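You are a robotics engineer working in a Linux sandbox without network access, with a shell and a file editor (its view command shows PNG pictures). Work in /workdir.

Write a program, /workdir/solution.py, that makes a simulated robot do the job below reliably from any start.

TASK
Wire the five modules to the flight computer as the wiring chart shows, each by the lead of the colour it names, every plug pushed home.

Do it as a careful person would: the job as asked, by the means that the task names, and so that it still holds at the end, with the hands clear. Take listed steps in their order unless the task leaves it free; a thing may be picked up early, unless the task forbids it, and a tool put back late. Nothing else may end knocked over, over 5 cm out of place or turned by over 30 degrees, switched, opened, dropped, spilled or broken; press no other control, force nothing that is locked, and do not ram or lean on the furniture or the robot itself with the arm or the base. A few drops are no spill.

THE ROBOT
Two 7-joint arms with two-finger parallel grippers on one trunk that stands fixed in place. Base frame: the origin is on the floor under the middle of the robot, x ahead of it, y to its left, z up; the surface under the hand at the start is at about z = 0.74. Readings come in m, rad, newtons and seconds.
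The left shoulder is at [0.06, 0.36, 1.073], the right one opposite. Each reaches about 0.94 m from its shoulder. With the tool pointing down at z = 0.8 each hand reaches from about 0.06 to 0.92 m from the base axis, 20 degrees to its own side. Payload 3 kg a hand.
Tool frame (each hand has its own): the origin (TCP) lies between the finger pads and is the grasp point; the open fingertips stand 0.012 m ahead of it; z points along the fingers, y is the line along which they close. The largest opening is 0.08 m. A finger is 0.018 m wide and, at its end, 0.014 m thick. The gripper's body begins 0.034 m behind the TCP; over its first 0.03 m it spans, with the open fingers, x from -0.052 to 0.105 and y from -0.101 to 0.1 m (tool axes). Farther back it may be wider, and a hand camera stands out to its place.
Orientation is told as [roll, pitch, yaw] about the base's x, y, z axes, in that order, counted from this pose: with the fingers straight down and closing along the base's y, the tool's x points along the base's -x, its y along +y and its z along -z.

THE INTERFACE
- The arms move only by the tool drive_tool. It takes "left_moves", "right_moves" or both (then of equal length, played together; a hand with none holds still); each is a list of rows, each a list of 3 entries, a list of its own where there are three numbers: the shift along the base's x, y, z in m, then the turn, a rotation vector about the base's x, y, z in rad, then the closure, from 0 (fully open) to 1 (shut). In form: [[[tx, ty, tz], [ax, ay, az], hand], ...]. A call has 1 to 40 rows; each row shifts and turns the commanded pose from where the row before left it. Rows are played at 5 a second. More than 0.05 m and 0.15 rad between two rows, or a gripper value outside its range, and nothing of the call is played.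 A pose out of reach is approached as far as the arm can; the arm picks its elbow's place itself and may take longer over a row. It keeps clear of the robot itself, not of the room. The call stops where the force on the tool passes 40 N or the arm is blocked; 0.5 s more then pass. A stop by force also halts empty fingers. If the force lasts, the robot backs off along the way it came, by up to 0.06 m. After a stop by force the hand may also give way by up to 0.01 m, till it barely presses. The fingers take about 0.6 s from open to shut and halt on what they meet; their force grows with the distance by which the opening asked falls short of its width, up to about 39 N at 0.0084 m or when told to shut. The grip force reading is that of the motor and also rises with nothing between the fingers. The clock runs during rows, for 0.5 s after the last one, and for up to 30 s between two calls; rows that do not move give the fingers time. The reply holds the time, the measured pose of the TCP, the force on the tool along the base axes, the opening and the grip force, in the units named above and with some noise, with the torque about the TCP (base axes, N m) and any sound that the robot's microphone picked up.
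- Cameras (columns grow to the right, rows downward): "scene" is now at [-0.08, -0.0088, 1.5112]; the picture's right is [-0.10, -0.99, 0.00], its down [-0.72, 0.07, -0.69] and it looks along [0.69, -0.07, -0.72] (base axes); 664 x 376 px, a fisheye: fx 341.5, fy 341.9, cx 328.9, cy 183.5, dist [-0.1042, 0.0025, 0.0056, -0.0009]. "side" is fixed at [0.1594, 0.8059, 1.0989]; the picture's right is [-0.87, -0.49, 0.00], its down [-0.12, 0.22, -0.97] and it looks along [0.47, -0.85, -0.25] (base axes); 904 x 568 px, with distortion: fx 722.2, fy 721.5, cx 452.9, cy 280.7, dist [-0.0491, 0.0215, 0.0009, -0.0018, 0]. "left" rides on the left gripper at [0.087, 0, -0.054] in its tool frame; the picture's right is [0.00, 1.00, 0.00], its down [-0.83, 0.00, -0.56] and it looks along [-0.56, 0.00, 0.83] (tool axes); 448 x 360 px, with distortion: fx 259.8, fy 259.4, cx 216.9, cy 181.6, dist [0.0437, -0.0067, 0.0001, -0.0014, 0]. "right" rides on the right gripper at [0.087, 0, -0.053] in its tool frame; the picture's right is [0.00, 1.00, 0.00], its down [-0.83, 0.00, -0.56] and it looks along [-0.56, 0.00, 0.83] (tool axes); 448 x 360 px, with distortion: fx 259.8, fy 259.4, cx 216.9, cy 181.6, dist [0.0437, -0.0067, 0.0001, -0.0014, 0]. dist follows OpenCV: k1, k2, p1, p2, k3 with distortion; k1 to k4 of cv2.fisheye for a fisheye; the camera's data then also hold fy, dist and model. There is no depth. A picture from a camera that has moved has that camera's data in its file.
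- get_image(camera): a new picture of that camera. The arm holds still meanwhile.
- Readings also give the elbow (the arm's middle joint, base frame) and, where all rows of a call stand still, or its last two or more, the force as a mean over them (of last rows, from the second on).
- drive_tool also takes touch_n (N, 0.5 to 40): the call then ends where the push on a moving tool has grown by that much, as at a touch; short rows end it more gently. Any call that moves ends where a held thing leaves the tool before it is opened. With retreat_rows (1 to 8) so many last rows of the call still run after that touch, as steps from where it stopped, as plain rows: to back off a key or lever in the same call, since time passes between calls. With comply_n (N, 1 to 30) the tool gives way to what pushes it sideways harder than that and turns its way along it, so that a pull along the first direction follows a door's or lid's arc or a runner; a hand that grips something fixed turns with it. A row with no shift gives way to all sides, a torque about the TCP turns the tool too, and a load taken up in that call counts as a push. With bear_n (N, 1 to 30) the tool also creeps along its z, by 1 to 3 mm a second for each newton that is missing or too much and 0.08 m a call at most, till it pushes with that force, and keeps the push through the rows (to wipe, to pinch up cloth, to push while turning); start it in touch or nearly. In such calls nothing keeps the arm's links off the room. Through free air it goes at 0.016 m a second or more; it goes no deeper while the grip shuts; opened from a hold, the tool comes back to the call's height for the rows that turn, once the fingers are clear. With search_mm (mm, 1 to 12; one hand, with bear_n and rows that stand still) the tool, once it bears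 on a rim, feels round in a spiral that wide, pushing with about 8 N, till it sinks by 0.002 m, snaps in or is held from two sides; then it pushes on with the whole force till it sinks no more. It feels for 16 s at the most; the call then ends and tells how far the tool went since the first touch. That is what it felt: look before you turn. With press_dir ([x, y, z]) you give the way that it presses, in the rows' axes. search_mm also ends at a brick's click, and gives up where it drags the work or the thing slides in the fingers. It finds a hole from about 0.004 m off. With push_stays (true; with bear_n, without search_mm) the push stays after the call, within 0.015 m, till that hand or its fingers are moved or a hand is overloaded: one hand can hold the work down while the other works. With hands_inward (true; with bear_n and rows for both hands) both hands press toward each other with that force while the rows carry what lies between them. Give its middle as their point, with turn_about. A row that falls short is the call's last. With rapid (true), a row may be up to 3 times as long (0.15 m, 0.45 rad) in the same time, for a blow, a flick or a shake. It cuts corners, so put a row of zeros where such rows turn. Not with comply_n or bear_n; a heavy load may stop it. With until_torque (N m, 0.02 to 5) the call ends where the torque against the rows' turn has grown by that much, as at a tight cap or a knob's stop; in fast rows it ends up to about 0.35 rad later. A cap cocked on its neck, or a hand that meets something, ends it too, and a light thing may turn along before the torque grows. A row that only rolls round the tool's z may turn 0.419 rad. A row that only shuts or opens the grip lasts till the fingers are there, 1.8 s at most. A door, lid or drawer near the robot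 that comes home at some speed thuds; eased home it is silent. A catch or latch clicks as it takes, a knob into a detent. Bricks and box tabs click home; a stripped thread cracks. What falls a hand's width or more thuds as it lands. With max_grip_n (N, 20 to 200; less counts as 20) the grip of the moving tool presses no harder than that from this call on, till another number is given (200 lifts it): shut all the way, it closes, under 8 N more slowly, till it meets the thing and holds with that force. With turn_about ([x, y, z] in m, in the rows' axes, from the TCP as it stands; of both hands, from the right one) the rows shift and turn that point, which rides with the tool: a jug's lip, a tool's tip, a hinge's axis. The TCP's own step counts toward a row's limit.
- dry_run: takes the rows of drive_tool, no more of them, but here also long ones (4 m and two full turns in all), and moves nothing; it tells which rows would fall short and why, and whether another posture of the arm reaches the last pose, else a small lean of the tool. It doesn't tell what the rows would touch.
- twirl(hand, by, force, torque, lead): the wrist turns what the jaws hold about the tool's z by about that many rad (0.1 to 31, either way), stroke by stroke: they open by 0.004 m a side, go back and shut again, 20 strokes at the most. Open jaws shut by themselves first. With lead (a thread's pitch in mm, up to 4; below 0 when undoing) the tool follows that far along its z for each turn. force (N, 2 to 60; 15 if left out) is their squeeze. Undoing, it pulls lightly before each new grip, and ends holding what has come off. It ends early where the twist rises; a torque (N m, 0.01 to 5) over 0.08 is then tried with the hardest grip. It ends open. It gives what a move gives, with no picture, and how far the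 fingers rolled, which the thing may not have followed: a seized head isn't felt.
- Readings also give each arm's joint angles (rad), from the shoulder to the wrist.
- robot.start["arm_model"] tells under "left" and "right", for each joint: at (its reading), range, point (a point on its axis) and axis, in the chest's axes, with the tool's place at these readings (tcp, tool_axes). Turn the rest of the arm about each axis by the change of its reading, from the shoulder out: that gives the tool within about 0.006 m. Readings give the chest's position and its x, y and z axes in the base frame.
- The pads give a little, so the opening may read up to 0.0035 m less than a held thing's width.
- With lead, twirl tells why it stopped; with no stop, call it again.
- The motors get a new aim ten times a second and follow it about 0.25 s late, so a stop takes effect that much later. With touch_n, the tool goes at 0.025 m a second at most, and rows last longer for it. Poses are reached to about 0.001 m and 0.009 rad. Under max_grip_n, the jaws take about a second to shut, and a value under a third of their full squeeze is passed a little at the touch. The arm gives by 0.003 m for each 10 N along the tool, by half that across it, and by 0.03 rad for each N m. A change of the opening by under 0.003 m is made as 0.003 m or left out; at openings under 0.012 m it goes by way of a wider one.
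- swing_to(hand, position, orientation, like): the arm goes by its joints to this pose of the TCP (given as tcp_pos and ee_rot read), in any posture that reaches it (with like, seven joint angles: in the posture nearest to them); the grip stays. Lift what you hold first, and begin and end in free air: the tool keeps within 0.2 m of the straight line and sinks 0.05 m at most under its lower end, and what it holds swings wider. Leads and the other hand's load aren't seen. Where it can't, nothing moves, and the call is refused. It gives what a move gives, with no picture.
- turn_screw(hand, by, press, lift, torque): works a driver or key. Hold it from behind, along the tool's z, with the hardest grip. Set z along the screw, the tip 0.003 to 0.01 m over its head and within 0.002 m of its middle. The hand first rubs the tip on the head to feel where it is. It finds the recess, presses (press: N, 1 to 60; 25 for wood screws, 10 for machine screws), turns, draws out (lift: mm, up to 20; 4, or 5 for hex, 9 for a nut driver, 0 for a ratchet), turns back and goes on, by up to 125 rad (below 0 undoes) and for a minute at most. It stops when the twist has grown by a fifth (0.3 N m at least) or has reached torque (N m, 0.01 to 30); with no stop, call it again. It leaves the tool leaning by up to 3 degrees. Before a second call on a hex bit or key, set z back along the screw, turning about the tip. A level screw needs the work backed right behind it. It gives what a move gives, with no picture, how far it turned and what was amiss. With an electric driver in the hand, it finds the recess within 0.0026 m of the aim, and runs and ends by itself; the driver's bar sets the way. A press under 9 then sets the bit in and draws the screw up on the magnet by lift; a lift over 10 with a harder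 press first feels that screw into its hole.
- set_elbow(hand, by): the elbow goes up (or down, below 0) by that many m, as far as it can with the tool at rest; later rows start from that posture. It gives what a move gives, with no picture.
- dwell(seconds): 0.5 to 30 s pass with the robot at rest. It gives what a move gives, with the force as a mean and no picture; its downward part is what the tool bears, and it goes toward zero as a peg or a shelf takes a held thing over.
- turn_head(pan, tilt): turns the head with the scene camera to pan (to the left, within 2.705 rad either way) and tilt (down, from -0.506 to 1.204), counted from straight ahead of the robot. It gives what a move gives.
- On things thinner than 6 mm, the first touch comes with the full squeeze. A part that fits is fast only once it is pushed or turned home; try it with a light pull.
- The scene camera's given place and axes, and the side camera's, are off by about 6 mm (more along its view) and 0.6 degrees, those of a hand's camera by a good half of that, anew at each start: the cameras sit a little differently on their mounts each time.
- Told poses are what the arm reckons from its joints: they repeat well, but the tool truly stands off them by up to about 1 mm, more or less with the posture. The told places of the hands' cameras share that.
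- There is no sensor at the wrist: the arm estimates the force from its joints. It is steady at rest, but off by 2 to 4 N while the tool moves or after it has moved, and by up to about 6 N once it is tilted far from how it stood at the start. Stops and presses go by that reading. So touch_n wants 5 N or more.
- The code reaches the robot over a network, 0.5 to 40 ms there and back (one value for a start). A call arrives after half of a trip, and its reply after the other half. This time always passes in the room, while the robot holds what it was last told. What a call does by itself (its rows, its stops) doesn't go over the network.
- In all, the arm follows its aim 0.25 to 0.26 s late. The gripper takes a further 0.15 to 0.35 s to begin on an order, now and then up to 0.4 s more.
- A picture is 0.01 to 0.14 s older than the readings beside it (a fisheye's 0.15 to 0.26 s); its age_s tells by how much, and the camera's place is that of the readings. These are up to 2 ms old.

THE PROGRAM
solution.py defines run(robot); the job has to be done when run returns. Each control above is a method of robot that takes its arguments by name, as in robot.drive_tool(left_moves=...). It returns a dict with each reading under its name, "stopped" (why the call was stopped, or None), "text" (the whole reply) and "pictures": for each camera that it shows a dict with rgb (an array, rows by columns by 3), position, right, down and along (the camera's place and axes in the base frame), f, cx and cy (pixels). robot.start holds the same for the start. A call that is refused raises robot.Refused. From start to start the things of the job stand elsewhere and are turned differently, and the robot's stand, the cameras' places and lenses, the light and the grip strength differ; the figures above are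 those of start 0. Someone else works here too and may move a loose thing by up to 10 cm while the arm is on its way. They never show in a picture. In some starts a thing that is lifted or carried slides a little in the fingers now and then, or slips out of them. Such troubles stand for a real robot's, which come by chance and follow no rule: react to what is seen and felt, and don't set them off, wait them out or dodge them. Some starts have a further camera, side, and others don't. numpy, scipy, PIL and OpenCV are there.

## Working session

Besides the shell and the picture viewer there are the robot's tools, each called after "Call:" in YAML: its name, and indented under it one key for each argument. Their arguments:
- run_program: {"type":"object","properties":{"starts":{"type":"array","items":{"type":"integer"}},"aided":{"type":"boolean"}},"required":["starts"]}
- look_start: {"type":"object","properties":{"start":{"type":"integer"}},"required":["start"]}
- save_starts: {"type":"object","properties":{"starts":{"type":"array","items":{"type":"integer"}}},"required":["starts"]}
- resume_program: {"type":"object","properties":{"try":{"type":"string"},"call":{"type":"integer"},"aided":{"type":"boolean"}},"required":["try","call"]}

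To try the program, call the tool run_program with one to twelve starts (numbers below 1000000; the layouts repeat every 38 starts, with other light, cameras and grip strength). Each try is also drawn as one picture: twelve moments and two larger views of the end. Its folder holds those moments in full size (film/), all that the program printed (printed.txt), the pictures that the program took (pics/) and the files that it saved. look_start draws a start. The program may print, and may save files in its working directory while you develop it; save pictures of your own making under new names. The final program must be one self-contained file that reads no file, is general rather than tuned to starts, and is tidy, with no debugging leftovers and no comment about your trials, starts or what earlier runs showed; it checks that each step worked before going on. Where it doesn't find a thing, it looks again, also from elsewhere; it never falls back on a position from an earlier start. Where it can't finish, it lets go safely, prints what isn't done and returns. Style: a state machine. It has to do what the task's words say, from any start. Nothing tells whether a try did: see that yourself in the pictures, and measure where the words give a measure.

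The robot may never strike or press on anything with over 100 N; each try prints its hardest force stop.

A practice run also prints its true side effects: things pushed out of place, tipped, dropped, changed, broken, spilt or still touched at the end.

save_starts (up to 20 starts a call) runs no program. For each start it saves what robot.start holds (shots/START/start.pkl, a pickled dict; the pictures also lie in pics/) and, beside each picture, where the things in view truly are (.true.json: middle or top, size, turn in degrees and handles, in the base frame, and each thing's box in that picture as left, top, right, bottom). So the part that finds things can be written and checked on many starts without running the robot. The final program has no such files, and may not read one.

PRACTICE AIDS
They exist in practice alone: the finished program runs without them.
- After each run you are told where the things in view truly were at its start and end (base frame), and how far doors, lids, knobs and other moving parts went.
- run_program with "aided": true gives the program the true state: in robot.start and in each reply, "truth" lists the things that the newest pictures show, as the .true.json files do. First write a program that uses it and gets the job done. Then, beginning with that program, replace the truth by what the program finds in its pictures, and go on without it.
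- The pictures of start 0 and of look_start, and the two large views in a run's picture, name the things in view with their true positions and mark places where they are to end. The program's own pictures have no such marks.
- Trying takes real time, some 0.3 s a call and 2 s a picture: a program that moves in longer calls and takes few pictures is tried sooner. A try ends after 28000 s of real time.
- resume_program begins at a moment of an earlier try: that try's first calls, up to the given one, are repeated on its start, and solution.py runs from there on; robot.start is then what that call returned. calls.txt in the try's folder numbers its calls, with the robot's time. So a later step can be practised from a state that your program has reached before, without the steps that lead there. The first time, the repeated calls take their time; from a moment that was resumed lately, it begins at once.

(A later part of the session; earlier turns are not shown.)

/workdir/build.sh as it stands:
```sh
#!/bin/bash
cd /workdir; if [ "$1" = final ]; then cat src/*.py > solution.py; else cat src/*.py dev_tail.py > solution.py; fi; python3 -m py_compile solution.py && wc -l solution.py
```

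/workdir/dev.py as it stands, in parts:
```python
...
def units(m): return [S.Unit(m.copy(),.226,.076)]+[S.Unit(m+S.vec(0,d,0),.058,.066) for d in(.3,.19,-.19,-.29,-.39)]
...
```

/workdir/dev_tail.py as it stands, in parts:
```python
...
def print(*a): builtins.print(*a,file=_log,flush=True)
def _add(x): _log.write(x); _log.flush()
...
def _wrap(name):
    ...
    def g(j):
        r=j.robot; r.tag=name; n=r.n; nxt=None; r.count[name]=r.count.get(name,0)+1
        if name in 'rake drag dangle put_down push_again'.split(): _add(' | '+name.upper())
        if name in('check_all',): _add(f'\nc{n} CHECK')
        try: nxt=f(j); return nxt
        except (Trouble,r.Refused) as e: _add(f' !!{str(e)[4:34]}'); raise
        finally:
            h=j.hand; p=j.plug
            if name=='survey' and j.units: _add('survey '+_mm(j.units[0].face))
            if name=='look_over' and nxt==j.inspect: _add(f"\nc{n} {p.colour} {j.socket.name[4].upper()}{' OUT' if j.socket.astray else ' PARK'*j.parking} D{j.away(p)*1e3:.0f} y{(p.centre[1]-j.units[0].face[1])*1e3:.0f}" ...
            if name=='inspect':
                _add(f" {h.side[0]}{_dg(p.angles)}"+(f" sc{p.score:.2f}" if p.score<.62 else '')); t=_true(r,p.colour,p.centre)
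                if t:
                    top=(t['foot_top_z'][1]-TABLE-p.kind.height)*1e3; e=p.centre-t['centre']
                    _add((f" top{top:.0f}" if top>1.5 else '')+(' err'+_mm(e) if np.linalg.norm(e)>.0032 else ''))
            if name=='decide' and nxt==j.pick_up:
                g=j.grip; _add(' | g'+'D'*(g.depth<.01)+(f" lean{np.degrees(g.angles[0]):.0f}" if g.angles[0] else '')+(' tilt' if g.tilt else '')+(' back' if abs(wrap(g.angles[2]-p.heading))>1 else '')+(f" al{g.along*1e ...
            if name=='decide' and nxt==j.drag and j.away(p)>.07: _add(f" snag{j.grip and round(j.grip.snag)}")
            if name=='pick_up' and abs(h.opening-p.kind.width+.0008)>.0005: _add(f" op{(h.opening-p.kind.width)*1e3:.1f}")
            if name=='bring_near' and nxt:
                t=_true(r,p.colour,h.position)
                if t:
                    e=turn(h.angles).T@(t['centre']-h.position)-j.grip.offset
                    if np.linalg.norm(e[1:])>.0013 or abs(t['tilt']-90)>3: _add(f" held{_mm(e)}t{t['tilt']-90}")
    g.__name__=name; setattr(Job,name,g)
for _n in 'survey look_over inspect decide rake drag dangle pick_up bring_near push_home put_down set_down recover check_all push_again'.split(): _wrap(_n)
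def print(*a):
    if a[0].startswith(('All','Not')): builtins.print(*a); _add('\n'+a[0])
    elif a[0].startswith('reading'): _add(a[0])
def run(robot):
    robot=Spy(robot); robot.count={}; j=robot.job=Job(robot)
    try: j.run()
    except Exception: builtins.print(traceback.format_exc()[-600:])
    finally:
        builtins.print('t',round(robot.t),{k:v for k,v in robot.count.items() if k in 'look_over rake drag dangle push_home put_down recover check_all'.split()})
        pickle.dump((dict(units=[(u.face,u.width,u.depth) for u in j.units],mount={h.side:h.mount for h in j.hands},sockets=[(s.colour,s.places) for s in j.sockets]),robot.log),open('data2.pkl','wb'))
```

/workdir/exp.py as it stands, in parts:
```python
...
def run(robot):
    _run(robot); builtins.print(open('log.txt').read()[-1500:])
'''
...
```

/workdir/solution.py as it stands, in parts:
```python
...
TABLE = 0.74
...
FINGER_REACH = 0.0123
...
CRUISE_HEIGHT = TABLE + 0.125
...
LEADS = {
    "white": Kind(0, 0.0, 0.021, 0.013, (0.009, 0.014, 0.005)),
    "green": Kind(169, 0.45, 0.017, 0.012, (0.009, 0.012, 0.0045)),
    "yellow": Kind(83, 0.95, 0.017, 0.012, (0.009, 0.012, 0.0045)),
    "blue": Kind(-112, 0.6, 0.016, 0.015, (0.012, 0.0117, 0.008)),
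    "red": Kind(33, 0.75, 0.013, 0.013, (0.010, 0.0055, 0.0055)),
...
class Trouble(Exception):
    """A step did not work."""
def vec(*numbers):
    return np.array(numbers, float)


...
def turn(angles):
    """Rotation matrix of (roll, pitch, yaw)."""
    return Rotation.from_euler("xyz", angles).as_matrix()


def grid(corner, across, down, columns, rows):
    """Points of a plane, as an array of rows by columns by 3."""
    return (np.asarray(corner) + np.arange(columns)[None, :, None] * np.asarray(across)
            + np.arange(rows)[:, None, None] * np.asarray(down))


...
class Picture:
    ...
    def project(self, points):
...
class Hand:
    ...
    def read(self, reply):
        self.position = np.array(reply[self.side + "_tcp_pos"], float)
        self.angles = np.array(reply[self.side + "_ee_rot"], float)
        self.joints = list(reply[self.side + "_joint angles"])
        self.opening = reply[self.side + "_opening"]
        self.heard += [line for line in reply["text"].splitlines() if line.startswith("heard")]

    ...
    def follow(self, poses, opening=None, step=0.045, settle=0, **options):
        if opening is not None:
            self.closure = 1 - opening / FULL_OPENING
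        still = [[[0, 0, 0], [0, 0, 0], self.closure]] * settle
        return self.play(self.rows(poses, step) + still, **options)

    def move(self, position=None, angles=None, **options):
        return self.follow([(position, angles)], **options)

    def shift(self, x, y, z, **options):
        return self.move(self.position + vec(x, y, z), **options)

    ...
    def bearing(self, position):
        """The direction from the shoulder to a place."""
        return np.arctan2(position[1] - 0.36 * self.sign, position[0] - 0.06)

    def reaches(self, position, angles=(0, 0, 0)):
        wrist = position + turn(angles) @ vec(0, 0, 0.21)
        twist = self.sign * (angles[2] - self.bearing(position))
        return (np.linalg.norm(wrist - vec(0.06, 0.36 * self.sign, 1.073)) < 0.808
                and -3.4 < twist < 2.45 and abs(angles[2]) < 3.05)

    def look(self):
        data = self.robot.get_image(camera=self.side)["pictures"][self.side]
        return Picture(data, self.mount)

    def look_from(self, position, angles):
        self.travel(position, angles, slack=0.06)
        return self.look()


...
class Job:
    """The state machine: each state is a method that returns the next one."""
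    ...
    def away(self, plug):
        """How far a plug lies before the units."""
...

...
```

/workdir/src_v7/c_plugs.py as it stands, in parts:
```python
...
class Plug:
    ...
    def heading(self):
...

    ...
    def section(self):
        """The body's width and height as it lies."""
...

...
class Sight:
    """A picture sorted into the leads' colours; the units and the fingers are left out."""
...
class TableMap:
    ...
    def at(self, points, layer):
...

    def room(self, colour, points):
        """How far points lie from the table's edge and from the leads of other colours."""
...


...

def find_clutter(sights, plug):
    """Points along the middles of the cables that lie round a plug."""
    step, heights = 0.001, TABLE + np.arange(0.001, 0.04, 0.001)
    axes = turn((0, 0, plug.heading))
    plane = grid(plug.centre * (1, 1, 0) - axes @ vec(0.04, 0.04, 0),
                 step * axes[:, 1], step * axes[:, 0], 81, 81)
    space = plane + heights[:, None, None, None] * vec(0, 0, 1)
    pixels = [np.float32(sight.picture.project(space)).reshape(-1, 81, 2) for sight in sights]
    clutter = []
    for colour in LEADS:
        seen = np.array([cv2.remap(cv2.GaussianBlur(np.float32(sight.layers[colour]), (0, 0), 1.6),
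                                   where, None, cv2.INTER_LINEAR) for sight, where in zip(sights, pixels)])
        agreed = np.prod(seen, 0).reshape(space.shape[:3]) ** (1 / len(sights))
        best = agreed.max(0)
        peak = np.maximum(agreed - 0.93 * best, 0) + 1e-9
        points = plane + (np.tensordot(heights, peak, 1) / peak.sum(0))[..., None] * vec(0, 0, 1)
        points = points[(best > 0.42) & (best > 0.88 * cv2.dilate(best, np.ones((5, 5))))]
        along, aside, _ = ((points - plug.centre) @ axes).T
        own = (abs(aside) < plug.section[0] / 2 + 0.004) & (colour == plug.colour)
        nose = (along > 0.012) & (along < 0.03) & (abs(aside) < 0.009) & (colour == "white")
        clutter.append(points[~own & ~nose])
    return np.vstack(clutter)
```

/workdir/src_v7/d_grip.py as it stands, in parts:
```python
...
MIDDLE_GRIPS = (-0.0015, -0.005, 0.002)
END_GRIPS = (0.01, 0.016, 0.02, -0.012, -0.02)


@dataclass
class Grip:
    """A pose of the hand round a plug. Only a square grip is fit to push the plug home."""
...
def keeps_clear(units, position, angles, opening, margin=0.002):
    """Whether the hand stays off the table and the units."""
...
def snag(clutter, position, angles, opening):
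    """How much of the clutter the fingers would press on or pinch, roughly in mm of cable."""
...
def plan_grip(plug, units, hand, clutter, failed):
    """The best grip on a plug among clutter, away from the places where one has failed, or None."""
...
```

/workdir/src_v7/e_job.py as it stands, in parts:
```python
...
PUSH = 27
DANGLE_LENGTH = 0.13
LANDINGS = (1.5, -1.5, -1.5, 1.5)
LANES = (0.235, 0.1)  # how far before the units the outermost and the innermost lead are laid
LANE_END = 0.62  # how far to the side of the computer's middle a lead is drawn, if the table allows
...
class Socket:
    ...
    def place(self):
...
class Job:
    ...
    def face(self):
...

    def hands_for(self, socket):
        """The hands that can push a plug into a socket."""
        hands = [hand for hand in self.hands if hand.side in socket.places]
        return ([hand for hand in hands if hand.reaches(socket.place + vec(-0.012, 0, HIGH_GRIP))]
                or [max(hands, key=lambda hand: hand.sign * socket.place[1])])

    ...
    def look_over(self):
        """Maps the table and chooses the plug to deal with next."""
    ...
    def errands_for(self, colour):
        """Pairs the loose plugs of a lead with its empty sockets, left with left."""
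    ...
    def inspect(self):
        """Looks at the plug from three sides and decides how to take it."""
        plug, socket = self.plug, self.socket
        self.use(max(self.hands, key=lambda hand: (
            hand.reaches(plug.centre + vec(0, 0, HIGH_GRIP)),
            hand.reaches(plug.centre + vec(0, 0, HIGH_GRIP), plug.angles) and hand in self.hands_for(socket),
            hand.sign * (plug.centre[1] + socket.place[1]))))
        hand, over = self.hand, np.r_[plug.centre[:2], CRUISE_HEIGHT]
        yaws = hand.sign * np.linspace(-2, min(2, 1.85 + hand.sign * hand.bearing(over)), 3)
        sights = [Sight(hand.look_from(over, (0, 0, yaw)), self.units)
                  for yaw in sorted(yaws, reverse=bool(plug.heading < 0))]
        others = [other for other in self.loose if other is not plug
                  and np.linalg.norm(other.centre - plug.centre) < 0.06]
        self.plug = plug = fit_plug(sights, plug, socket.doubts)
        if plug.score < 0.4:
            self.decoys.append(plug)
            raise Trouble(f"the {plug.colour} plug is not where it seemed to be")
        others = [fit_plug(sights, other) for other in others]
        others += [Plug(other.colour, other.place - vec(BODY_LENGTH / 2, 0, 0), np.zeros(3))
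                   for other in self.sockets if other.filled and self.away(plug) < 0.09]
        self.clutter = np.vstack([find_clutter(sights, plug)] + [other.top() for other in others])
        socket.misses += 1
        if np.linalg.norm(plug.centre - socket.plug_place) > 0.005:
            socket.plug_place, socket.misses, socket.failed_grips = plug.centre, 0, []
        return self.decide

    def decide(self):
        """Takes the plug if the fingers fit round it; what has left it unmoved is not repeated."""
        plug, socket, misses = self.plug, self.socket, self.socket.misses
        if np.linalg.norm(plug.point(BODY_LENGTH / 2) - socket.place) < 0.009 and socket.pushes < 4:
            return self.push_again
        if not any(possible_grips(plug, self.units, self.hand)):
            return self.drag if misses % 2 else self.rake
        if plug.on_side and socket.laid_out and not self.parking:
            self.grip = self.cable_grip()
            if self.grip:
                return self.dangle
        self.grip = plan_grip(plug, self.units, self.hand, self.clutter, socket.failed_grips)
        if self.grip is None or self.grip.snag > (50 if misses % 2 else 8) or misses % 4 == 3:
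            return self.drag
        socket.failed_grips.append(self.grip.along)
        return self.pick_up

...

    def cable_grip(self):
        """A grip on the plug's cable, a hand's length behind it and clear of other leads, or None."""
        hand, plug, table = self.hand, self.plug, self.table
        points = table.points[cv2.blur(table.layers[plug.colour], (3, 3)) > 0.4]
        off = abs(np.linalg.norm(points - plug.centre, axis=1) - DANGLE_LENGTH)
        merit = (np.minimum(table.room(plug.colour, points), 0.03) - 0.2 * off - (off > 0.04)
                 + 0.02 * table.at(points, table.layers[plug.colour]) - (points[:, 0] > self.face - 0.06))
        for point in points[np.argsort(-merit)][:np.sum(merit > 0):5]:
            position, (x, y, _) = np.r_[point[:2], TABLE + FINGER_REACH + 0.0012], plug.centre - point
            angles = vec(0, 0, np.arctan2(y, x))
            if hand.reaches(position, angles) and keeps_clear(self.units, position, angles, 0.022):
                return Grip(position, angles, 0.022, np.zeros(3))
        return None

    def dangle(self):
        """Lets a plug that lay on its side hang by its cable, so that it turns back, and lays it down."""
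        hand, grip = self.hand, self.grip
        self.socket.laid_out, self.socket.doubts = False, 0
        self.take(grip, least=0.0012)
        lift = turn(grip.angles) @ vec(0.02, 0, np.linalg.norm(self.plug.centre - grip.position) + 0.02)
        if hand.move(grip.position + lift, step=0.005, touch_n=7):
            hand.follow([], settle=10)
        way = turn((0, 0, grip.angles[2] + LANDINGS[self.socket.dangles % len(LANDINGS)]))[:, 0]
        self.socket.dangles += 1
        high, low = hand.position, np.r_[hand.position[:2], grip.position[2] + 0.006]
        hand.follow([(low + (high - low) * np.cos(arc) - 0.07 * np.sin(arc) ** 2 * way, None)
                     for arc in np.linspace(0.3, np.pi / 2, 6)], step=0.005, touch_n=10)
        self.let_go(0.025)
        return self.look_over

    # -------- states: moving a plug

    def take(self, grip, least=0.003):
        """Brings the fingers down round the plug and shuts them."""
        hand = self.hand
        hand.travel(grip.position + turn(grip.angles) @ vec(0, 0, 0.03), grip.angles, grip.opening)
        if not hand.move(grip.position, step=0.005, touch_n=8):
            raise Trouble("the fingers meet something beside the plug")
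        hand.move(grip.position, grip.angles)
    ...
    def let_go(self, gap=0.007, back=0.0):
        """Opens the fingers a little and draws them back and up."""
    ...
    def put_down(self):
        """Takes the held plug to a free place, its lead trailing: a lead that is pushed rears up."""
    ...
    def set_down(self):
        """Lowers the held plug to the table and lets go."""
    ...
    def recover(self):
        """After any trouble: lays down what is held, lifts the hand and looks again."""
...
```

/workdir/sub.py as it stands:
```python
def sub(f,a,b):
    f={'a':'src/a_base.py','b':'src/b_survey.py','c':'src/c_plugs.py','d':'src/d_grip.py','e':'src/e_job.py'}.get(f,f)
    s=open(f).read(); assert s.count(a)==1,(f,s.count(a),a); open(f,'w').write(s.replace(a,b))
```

View /workdir/runs/051_start51/shots.png

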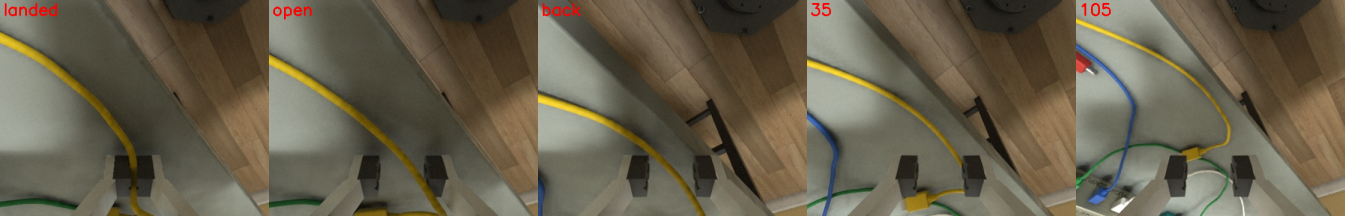

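```bash
cd /workdir && grep -c thud runs/04[379]_*/log.txt runs/02[56]_*/log.txt runs/042_*/log.txt | grep -v ':0'; python3 - <<'E'
from sub import sub
s=open('src/c_plugs.py').read()
i=s.index('def find_clutter')
s=s[:i]+'''def find_cables(sights, middle, heading=0.0):
    """For each colour, points along the middle of its cable near a place, where the views agree."""
    step, heights = 0.001, TABLE + np.arange(0.001, 0.04, 0.001)
    axes = turn((0, 0, heading))
    plane = grid(middle * (1, 1, 0) - axes @ vec(0.04, 0.04, 0), step * axes[:, 1], step * axes[:, 0], 81, 81)
    space = plane + heights[:, None, None, None] * vec(0, 0, 1)
    pixels = [np.float32(sight.picture.project(space)).reshape(-1, 81, 2) for sight in sights]
    cables = {}
    for colour in LEADS:
        seen = np.array([cv2.remap(cv2.GaussianBlur(np.float32(sight.layers[colour]), (0, 0), 1.6),
                                   where, None, cv2.INTER_LINEAR) for sight, where in zip(sights, pixels)])
        agreed = np.prod(seen, 0).reshape(space.shape[:3]) ** (1 / len(sights))
        best = agreed.max(0)
        peak = np.maximum(agreed - 0.93 * best, 0) + 1e-9
        points = plane + (np.tensordot(heights, peak, 1) / peak.sum(0))[..., None] * vec(0, 0, 1)
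        cables[colour] = points[(best > 0.42) & (best > 0.88 * cv2.dilate(best, np.ones((5, 5))))]
    return cables


def find_clutter(sights, plug):
    """Points of the cables that lie round a plug."""
    clutter = []
    for colour, points in find_cables(sights, plug.centre, plug.heading).items():
        along, aside, _ = ((points - plug.centre) @ turn((0, 0, plug.heading))).T
        own = (abs(aside) < plug.section[0] / 2 + 0.004) & (colour == plug.colour)
        nose = (along > 0.012) & (along < 0.03) & (abs(aside) < 0.009) & (colour == "white")
        clutter.append(points[~own & ~nose])
    return np.vstack(clutter)
'''
open('src/c_plugs.py','w').write(s)

sub('d','''END_GRIPS = (0.01, 0.016, 0.02, -0.012, -0.02)
''','''END_GRIPS = (0.01, 0.016, 0.02, -0.012, -0.02)
DANGLE_LENGTH = 0.13  # how far behind its plug a cable is held to let the plug hang
''')
open('src/d_grip.py','a').write('''

def plan_cable_grip(plug, units, hand, cables):
    """The best grip on a plug's cable, where it lies low and apart, the hand facing the plug; or None."""
    own, grips = cables[plug.colour], []
    others = np.vstack([points for colour, points in cables.items() if colour != plug.colour])
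    for point in own[::3]:
        piece = own[np.linalg.norm(own - point, axis=1) < 0.012]
        middle, rise = piece.mean(0), piece[:, 2].max() - TABLE
        if len(piece) < 15 or rise > 0.018 or np.linalg.norm(middle - point) > 0.003:
            continue
        way = np.linalg.svd(piece[:, :2] - middle[:2], full_matrices=False)[2][0]
        x, y = way * np.sign(way @ (plug.centre - middle)[:2])
        position, angles = np.r_[middle[:2], TABLE + FINGER_REACH + 0.0012], vec(0, 0, np.arctan2(y, x))
        if hand.reaches(position, angles) and keeps_clear(units, position, angles, 0.018):
            off = abs(np.linalg.norm(plug.centre - middle) - DANGLE_LENGTH)
            cost = snag(others, position, angles, 0.024) + 300 * rise + 100 * off
            grips.append(Grip(position, angles, 0.018, np.zeros(3), cost=cost))
    return min(grips, key=lambda grip: grip.cost, default=None)
''')
sub('e','DANGLE_LENGTH = 0.13\n','')
sub('e','LANDINGS = (1.5, -1.5, -1.5, 1.5)\n','')
sub('e','''    def hands_for(self, socket):''','''    def look_round(self, place, heading):
        """Three close views of a place, the hand turning so that it ends toward a heading."""
        hand, over = self.hand, np.r_[place[:2], CRUISE_HEIGHT]
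        yaws = hand.sign * np.linspace(-2, min(2, 1.85 + hand.sign * hand.bearing(over)), 3)
        return [Sight(hand.look_from(over, (0, 0, yaw)), self.units)
                for yaw in sorted(yaws, reverse=bool(heading < 0))]

    def hands_for(self, socket):''')
sub('e','''        hand, over = self.hand, np.r_[plug.centre[:2], CRUISE_HEIGHT]
        yaws = hand.sign * np.linspace(-2, min(2, 1.85 + hand.sign * hand.bearing(over)), 3)
        sights = [Sight(hand.look_from(over, (0, 0, yaw)), self.units)
                  for yaw in sorted(yaws, reverse=bool(plug.heading < 0))]
''','''        sights = self.look_round(plug.centre, plug.heading)
''')
sub('e','''            self.grip = self.cable_grip()
            if self.grip:
                return self.dangle
''','''            return self.take_cable
''')
s=open('src/e_job.py').read()
i,k=s.index('    def cable_grip(self):'),s.index('    # -------- states: moving a plug')
s=s[:i]+'''    # -------- states: turning over a plug that lies on its side

    def take_cable(self):
        """Takes the plug's cable a hand's length behind it, clear of other leads."""
        plug, table = self.plug, self.table
        self.socket.laid_out, self.socket.doubts = False, 0
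        points = table.points[cv2.blur(table.layers[plug.colour], (3, 3)) > 0.4]
        off = abs(np.linalg.norm(points - plug.centre, axis=1) - DANGLE_LENGTH)
        fit = (off < 0.04) & (points[:, 0] < self.face - 0.06)
        if not fit.any():
            raise Trouble(f"the {plug.colour} cable is not in view")
        spot = points[fit][np.argmax(np.minimum(table.room(plug.colour, points[fit]), 0.03) - 0.2 * off[fit])]
        cables = find_cables(self.look_round(spot, plug.heading), spot)
        self.grip = plan_cable_grip(plug, self.units, self.hand, cables)
        if self.grip is None:
            raise Trouble(f"the {plug.colour} cable does not lie free")
        self.way_out = self.leave_cable
        self.take(self.grip, least=0.0012)
        return self.dangle

    def dangle(self):
        """Lets the plug hang by its cable and lays it down sideways, so that it lands on its broad face."""
        hand, grip, axes = self.hand, self.grip, turn(self.grip.angles)
        self.socket.dangles += 1
        low = grip.position + axes @ vec(0.02, 0, 0.006)
        high = low + vec(0, 0, np.linalg.norm(self.plug.centre - grip.position) + 0.014)
        first = 1 if self.socket.dangles & 2 else -1
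        sweep = max((side * 0.07 * axes[:, 1] for side in (first, -first)), key=lambda sweep: (
            keeps_clear(self.units, low + sweep, grip.angles, 0.03),
            self.table.at((low + sweep)[None], self.table.rim)[0] > 0.02))
        if hand.move(high, step=0.005, touch_n=7):
            hand.follow([], settle=10)
        rise = hand.position - low
        hand.follow([(low + rise * np.cos(arc) + sweep * np.sin(arc) ** 2, None)
                     for arc in np.linspace(0.3, np.pi / 2, 6)], step=0.005, touch_n=10)
        return self.leave_cable

    def leave_cable(self):
        """Backs the open fingers along the cable, which may arch over them on the plug's side."""
        hand, self.way_out = self.hand, None
        hand.grip(0.028)
        hand.move(hand.position + turn(hand.angles) @ vec(-0.045, 0, 0.003), step=0.005, touch_n=10)
        hand.shift(0, 0, 0.035, step=0.01)
        return self.look_over

'''+s[k:]
open('src/e_job.py','w').write(s)
s=open('dev_tail.py').read()
s=s.replace("'rake drag dangle put_down push_again'","'rake drag take_cable dangle put_down push_again'").replace("rake drag dangle pick_up","rake drag take_cable dangle leave_cable pick_up")
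open('dev_tail.py','w').write(s)
E
cat > e13.py <<'E'
def prep(j,colour,on_module,filled=None):
    if filled:
        for s in j.sockets: s.filled=(s.colour[0]+'CM'[int(s.on_module)]) in filled.split()
    j.look_over()
    j.socket=[s for s in j.sockets if s.colour==colour and s.on_module==on_module][0]
    j.plug=[p for p,s in j.errands_for(colour) if s is j.socket][0]; j.parking=False
    j.inspect()
SH=[]
def shot(j,name):
    im=j.hand.look().rgb[...,::-1].copy(); cv2.putText(im,name,(5,25),0,.9,(0,0,255),2); SH.append(cv2.resize(im,None,fx=.5,fy=.5,interpolation=cv2.INTER_AREA))
    L=SH+[SH[0]*0]*(-len(SH)%6); cv2.imwrite('shots.png',np.vstack([np.hstack(L[i:i+6]) for i in range(0,len(L),6)]))
def rounds(j,colour,on_module,filled,count):
    prep(j,colour,on_module,filled)
    for n in range(count):
        try:
            j.take_cable(); shot(j,f'{n} taken'); j.dangle(); shot(j,'landed'); j.leave_cable()
        except Trouble:
            shot(j,f'{n} fail'); nxt=j.recover(); shot(j,'rec')
            if nxt==j.leave_cable: nxt()
        j.hand.shift(0,0,0.07); shot(j,'up')
        prep(j,colour,on_module)
        if n<count-1:
            try:
                j.grip=plan_grip(j.plug,j.units,j.hand,j.clutter,[]); j.take(j.grip); j.put_down(); j.set_down()
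            except Exception as e: _add(str(e)); j.let_go()
            prep(j,colour,on_module)
    raise SystemError
E
python3 exp.py 049_start51 519 "$(cat e13.py)
def experiment(j): rounds(j,'yellow',False,'wC wM gC gM bC',6)"; sed -i 's/builtins.print(traceback.format_exc()\[-600:\])/builtins.print(traceback.format_exc()[-250:])/; s/read()\[-1500:\]/read()[-2500:]/' solution.py
```

```text
runs/049_start51/log.txt:1
runs/025_start1/log.txt:1
runs/026_start17/log.txt:1
```

Call:
resume_program:
  try: "049_start51"
  call: 519

```text
start 51: the program ran to its end; ended at 1578 s after 275 calls; force stops 0; side effects: none; picture: runs/052_start51/film.png
truly, at the start (base frame, m): white lead middle [0.577, 0.119, 0.743]; white plug middle [0.583, 0.359, 0.746], turned -1.0 degrees; white plug middle [0.553, -0.12, 0.746], turned 169.0 degrees; green lead middle [0.396, -0.09, 0.743]; green plug middle [0.405, 0.151, 0.746], turned -2.0 degrees; green plug middle [0.387, -0.33, 0.746], turned 178.0 degrees; yellow lead middle [0.516, -0.038, 0.747]; yellow plug middle [0.53, 0.202, 0.748], turned -74.0 degrees; yellow plug middle [0.473, -0.274, 0.748], turned 34.0 degrees; blue lead middle [0.575, -0.198, 0.743]; blue plug middle [0.585, 0.044, 0.747], turned -1.0 degrees; blue plug middle [0.565, -0.44, 0.747], turned 178.0 degrees; red lead middle [0.468, -0.149, 0.743]; red plug middle [0.418, 0.086, 0.746], turned 12.0 degrees; red plug middle [0.518, -0.384, 0.746], turned -170.0 degrees; wiring chart middle [0.799, -0.067, 0.885], turned -89.0 degrees
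truly, at the end (base frame, m): white lead middle [0.51, 0.156, 0.755]; white plug middle [0.62, 0.285, 0.774], turned -90.0 degrees; white plug middle [0.62, 0.029, 0.774], turned -90.0 degrees; green lead middle [0.506, 0.055, 0.754]; green plug middle [0.62, 0.175, 0.774], turned -90.0 degrees; green plug middle [0.62, -0.059, 0.774], turned -90.0 degrees; yellow lead middle [0.517, -0.079, 0.76]; yellow plug middle [0.62, 0.073, 0.774], turned 89.0 degrees; yellow plug middle [0.62, -0.205, 0.774], turned 90.0 degrees; blue lead middle [0.514, -0.152, 0.756]; blue plug middle [0.621, -0.016, 0.774], turned -89.0 degrees; blue plug middle [0.623, -0.305, 0.774], turned -90.0 degrees; red lead middle [0.519, -0.254, 0.754]; red plug middle [0.621, -0.103, 0.774], turned -90.0 degrees; red plug middle [0.621, -0.405, 0.774], turned -90.0 degrees
All five modules are wired.
t 1578 {'look_over': 12, 'dangle': 1, 'recover': 2, 'put_down': 3, 'push_home': 5, 'check_all': 1}

c0 yellow C D117 y49 l(89 -0 43) | TAKE_CABLE | DANGLE ~
c31 yellow C D101 y-10 !!yellow plug is not where it se r(71 1 161) sc0.14 ~
c46 yellow M OUT D184 y359 sc0.61 !!yellow plug is not where it se l(-74 -19 88) sc0.26
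c61 yellow M OUT D150 y95 r(8 3 -43) | g lean-10 | PUT_DOWN <Tz19.2>
c85 yellow C D146 y-136 r(5 -1 96) | g <T(-7.0 -0.1 -0.4)> <Ssank snap(-1.0 -0.4 -0.3)>
c112 red C D144 y-175 r(-6 0 91) | g lean10 al16 | PUT_DOWN
c132 red C D128 y-115 r(-1 0 85) | gD <T(-4.8 -0.6 -0.9)> < snap(0.1 -0.1 -1.2)>
c156 yellow M D132 y-294 r(6 4 -68) | gD al16 | PUT_DOWN <Tz15.9> ~
c178 yellow M D186 y-277 r(-3 3 -88) | g <T(-5.1 -0.1 -0.6)> < snap(0.7 0.1 -0.4)> ~
c203 blue M D117 y-245 r(2 -0 -20) | gD <T(-5.1 -0.1 -1.0)> < snap(0.4 0.3 -0.9)>
c228 red M D163 y-488 r(0 1 -89) | gD <T(-5.1 -0.4 -0.5)> < snap(-0.2 -0.2 -0.5)>
c252 CHECK r+ b+ y+ r+ g+ b+ w+ y+ g+ w+
All five modules are wired.
```

View /workdir/runs/052_start51/shots.png

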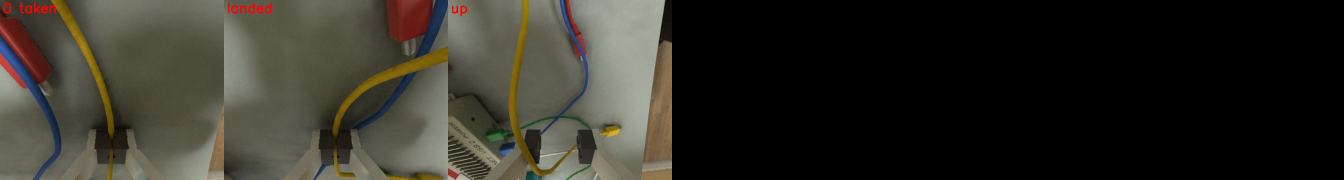

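```bash
cd /workdir && python3 - <<'E'
from sub import sub
sub('e',"low = grip.position + axes @ vec(0.02, 0, 0.006)","low = grip.position + axes @ vec(0.02, 0, 0.045)")
sub('e',"np.linalg.norm(self.plug.centre - grip.position) + 0.014)","np.linalg.norm(self.plug.centre - grip.position) - 0.025)")
sub('e',"side * 0.07 * axes[:, 1]","side * 0.08 * axes[:, 1]")
s=open('src/e_job.py').read()
i,k=s.index('        return self.leave_cable\n\n    def leave_cable'),s.index('    # -------- states: moving a plug')
s=s[:i]+'''        self.let_go(0.025)
        return self.look_over

'''+s[k:]
s=s.replace("        self.way_out = self.leave_cable\n","")
open('src/e_job.py','w').write(s)
s=open('dev_tail.py').read()
s=s.replace("dangle leave_cable pick_up","dangle pick_up")
open('dev_tail.py','w').write(s)
s=open('e13.py').read()
s=s[:s.index('def rounds')]+'''def rounds(j,colour,on_module,filled,count):
  lg=j.let_go
  def lg2(*a,**k):
      if a: shot(j,'landed'); j.hand.grip(j.hand.opening+a[0]); shot(j,'open'); lg(0.0)
      else: lg(**k)
  j.let_go=lg2
  try:
    prep(j,colour,on_module,filled)
    for n in range(count):
        try:
            j.socket.dangles=n+FIRST; j.take_cable(); j.dangle()
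        except Trouble:
            shot(j,f'{n} fail'); nxt=j.recover(); shot(j,'rec')
        j.hand.move(np.r_[j.hand.position[:2],CRUISE_HEIGHT+.02]); shot(j,f'up {n}')
        prep(j,colour,on_module)
        if n<count-1:
            try:
                j.grip=plan_grip(j.plug,j.units,j.hand,j.clutter,[]); j.take(j.grip); j.put_down(); j.set_down()
            except Exception as e: _add(str(e)); j.let_go()
            prep(j,colour,on_module)
  except Trouble: pass
  raise SystemError
'''
open('e13.py','w').write(s)
E
cat > r13.sh <<'E'
#!/bin/bash
python3 exp.py $1 $2 "$(cat e13.py)
FIRST=$7
def experiment(j): rounds(j,'$3',$4,'$5',$6)"; sed -i 's/builtins.print(traceback.format_exc()\[-600:\])/builtins.print(traceback.format_exc()[-100:])/; s/read()\[-1500:\]/read()[-2500:]/' solution.py
E
chmod +x r13.sh; ./r13.sh 049_start51 519 yellow False 'wC wM gC gM bC' 6 0
```

```text
(no output)
```

Call:
resume_program:
  try: "049_start51"
  call: 519

```text
start 51: the program ran to its end; ended at 1490 s after 261 calls; force stops 0; side effects: none; picture: runs/053_start51/film.png
truly, at the start (base frame, m): white lead middle [0.577, 0.119, 0.743]; white plug middle [0.583, 0.359, 0.746], turned -1.0 degrees; white plug middle [0.553, -0.12, 0.746], turned 169.0 degrees; green lead middle [0.396, -0.09, 0.743]; green plug middle [0.405, 0.151, 0.746], turned -2.0 degrees; green plug middle [0.387, -0.33, 0.746], turned 178.0 degrees; yellow lead middle [0.516, -0.038, 0.747]; yellow plug middle [0.53, 0.202, 0.748], turned -74.0 degrees; yellow plug middle [0.473, -0.274, 0.748], turned 34.0 degrees; blue lead middle [0.575, -0.198, 0.743]; blue plug middle [0.585, 0.044, 0.747], turned -1.0 degrees; blue plug middle [0.565, -0.44, 0.747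], turned 178.0 degrees; red lead middle [0.468, -0.149, 0.743]; red plug middle [0.418, 0.086, 0.746], turned 12.0 degrees; red plug middle [0.518, -0.384, 0.746], turned -170.0 degrees; wiring chart middle [0.799, -0.067, 0.885], turned -89.0 degrees
truly, at the end (base frame, m): white lead middle [0.51, 0.156, 0.755]; white plug middle [0.62, 0.285, 0.774], turned -90.0 degrees; white plug middle [0.62, 0.029, 0.774], turned -90.0 degrees; green lead middle [0.507, 0.061, 0.757]; green plug middle [0.62, 0.175, 0.774], turned -90.0 degrees; green plug middle [0.62, -0.059, 0.774], turned -90.0 degrees; yellow lead middle [0.546, -0.03, 0.761]; yellow plug middle [0.544, 0.173, 0.747], turned 48.0 degrees; yellow plug middle [0.437, -0.236, 0.747], turned 154.0 degrees; blue lead middle [0.482, -0.152, 0.752]; blue plug middle [0.621, -0.016, 0.774], turned -89.0 degrees; blue plug middle [0.504, -0.369, 0.747], turned -159.0 degrees; red lead middle [0.463, -0.398, 0.743]; red plug middle [0.457, -0.157, 0.746], turned 6.0 degrees; red plug middle [0.467, -0.639, 0.746], turned -176.0 degrees; wiring chart middle [0.799, -0.067, 0.885], turned -89.0 degrees
^^^^^^^^^^^^^^^^^^^^^^
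  File "solution.py", line 1545, in rounds
    raise SystemError
SystemError

t 1490 {'look_over': 12, 'dangle': 2, 'put_down': 5, 'recover': 4}

c0 yellow C D117 y49 l(89 -1 43) | TAKE_CABLE | DANGLE ~
c31 yellow C D188 y11 l(10 -1 -172) | PUT_DOWN
c51 yellow C D146 y118 l(11 6 174) | TAKE_CABLE !!yellow cable does not lie free
c75 yellow C D146 y118 l(3 9 172) | PUT_DOWN <the held thing left thz75.7> !!plug was held back or slipped the plug was held back or slipped out
c93 yellow C D124 y173 r(-3 18 122) | TAKE_CABLE !!yellow cable does not lie free ~
c117 yellow C D124 y173 r(-5 17 122) | PUT_DOWN <Tz18.5> ~
c138 yellow C D136 y206 l(-5 12 98) | TAKE_CABLE | DANGLE
c172 red C D178 y-140 r(-8 5 143) sc0.61 | PUT_DOWN <Tz16.3>
c193 red C D178 y-139 r(-8 0 139) | TAKE_CABLE !!yellow cable is not in view ~
c211 red C D178 y-139 r(-8 0 140) | PUT_DOWN
c231 red C D177 y-140 r(-7 -0 137) | TAKE_CABLE !!yellow cable is not in view ~
c249 red C D178 y-139 r(-9 0 138)
```

View /workdir/runs/053_start51/shots.png

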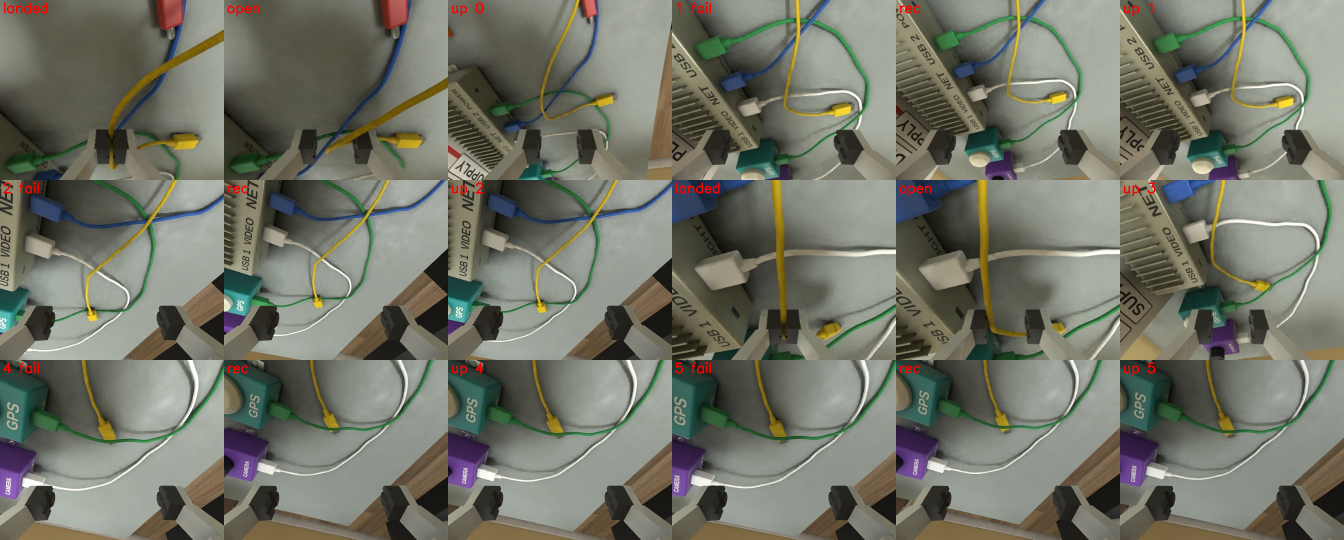

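```bash
cd /workdir && python3 - <<'E'
from sub import sub
sub('d','''        middle, rise = piece.mean(0), piece[:, 2].max() - TABLE
        if len(piece) < 15 or rise > 0.018 or np.linalg.norm(middle - point) > 0.003:
            continue
''','''        middle = piece.mean(0)
        if len(piece) < 15 or np.linalg.norm(middle - point) > 0.003:
            continue
''')
sub('d','''        position, angles = np.r_[middle[:2], TABLE + FINGER_REACH + 0.0012], vec(0, 0, np.arctan2(y, x))
''','''        position = np.r_[middle[:2], max(middle[2] - 0.006, TABLE + 0.0012) + FINGER_REACH]
        angles = vec(0, 0, np.arctan2(y, x))
''')
sub('d','300 * rise + 100 * off','100 * (middle[2] - TABLE + off)')
sub('d','''"""The best grip on a plug's cable, where it lies low and apart, the hand facing the plug; or None."""''','''"""The best grip on a plug's cable, with the hand's front toward the plug, or None."""''')
sub('e','''        low = grip.position + axes @ vec(0.02, 0, 0.045)
        high = low + vec(0, 0, np.linalg.norm(self.plug.centre - grip.position) - 0.025)
''','''        low = np.r_[grip.position[:2], TABLE + 0.06] + 0.02 * axes[:, 0]
        high = low + vec(0, 0, np.linalg.norm(self.plug.centre - grip.position) - 0.025)
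''')
sub('e','''        """Lets the plug hang by its cable and lays it down sideways, so that it lands on its broad face."""
''','''        """Lets the plug hang by its cable and lays it down sideways, so that it lands on its broad face.

        The cable is let go while it still hangs: pressed flat, it would spring up over a finger.
        """
''')
E
./build.sh; cat >> solution.py <<'E'
_decide=Job.decide
def _forced(j):
    s=j.socket
    if s.colour!='red' and not s.astray and not j.parking and not j.plug.on_side and j.away(j.plug)>.09 and s.dangles==0 and getattr(j,'forced',0)<2 and (round(j.face*1e3)//50+len(s.colour)+s.on_module+round(j.units[0].face[1]*20))%3==0:
        j.forced=getattr(j,'forced',0)+1; s.dangles+=1; _add(' FORCED'); return j.take_cable
    return _decide(j)
_forced.__name__='decide'; Job.decide=_forced
_dangle=Job.dangle
def _seen(j):
    n=_dangle(j); j.hand.move(np.r_[j.hand.position[:2],CRUISE_HEIGHT+.02]); j.robot.tag='after'; j.hand.look(); return n
_seen.__name__='dangle'; Job.dangle=_seen
E
```

```text
1508 solution.py
```

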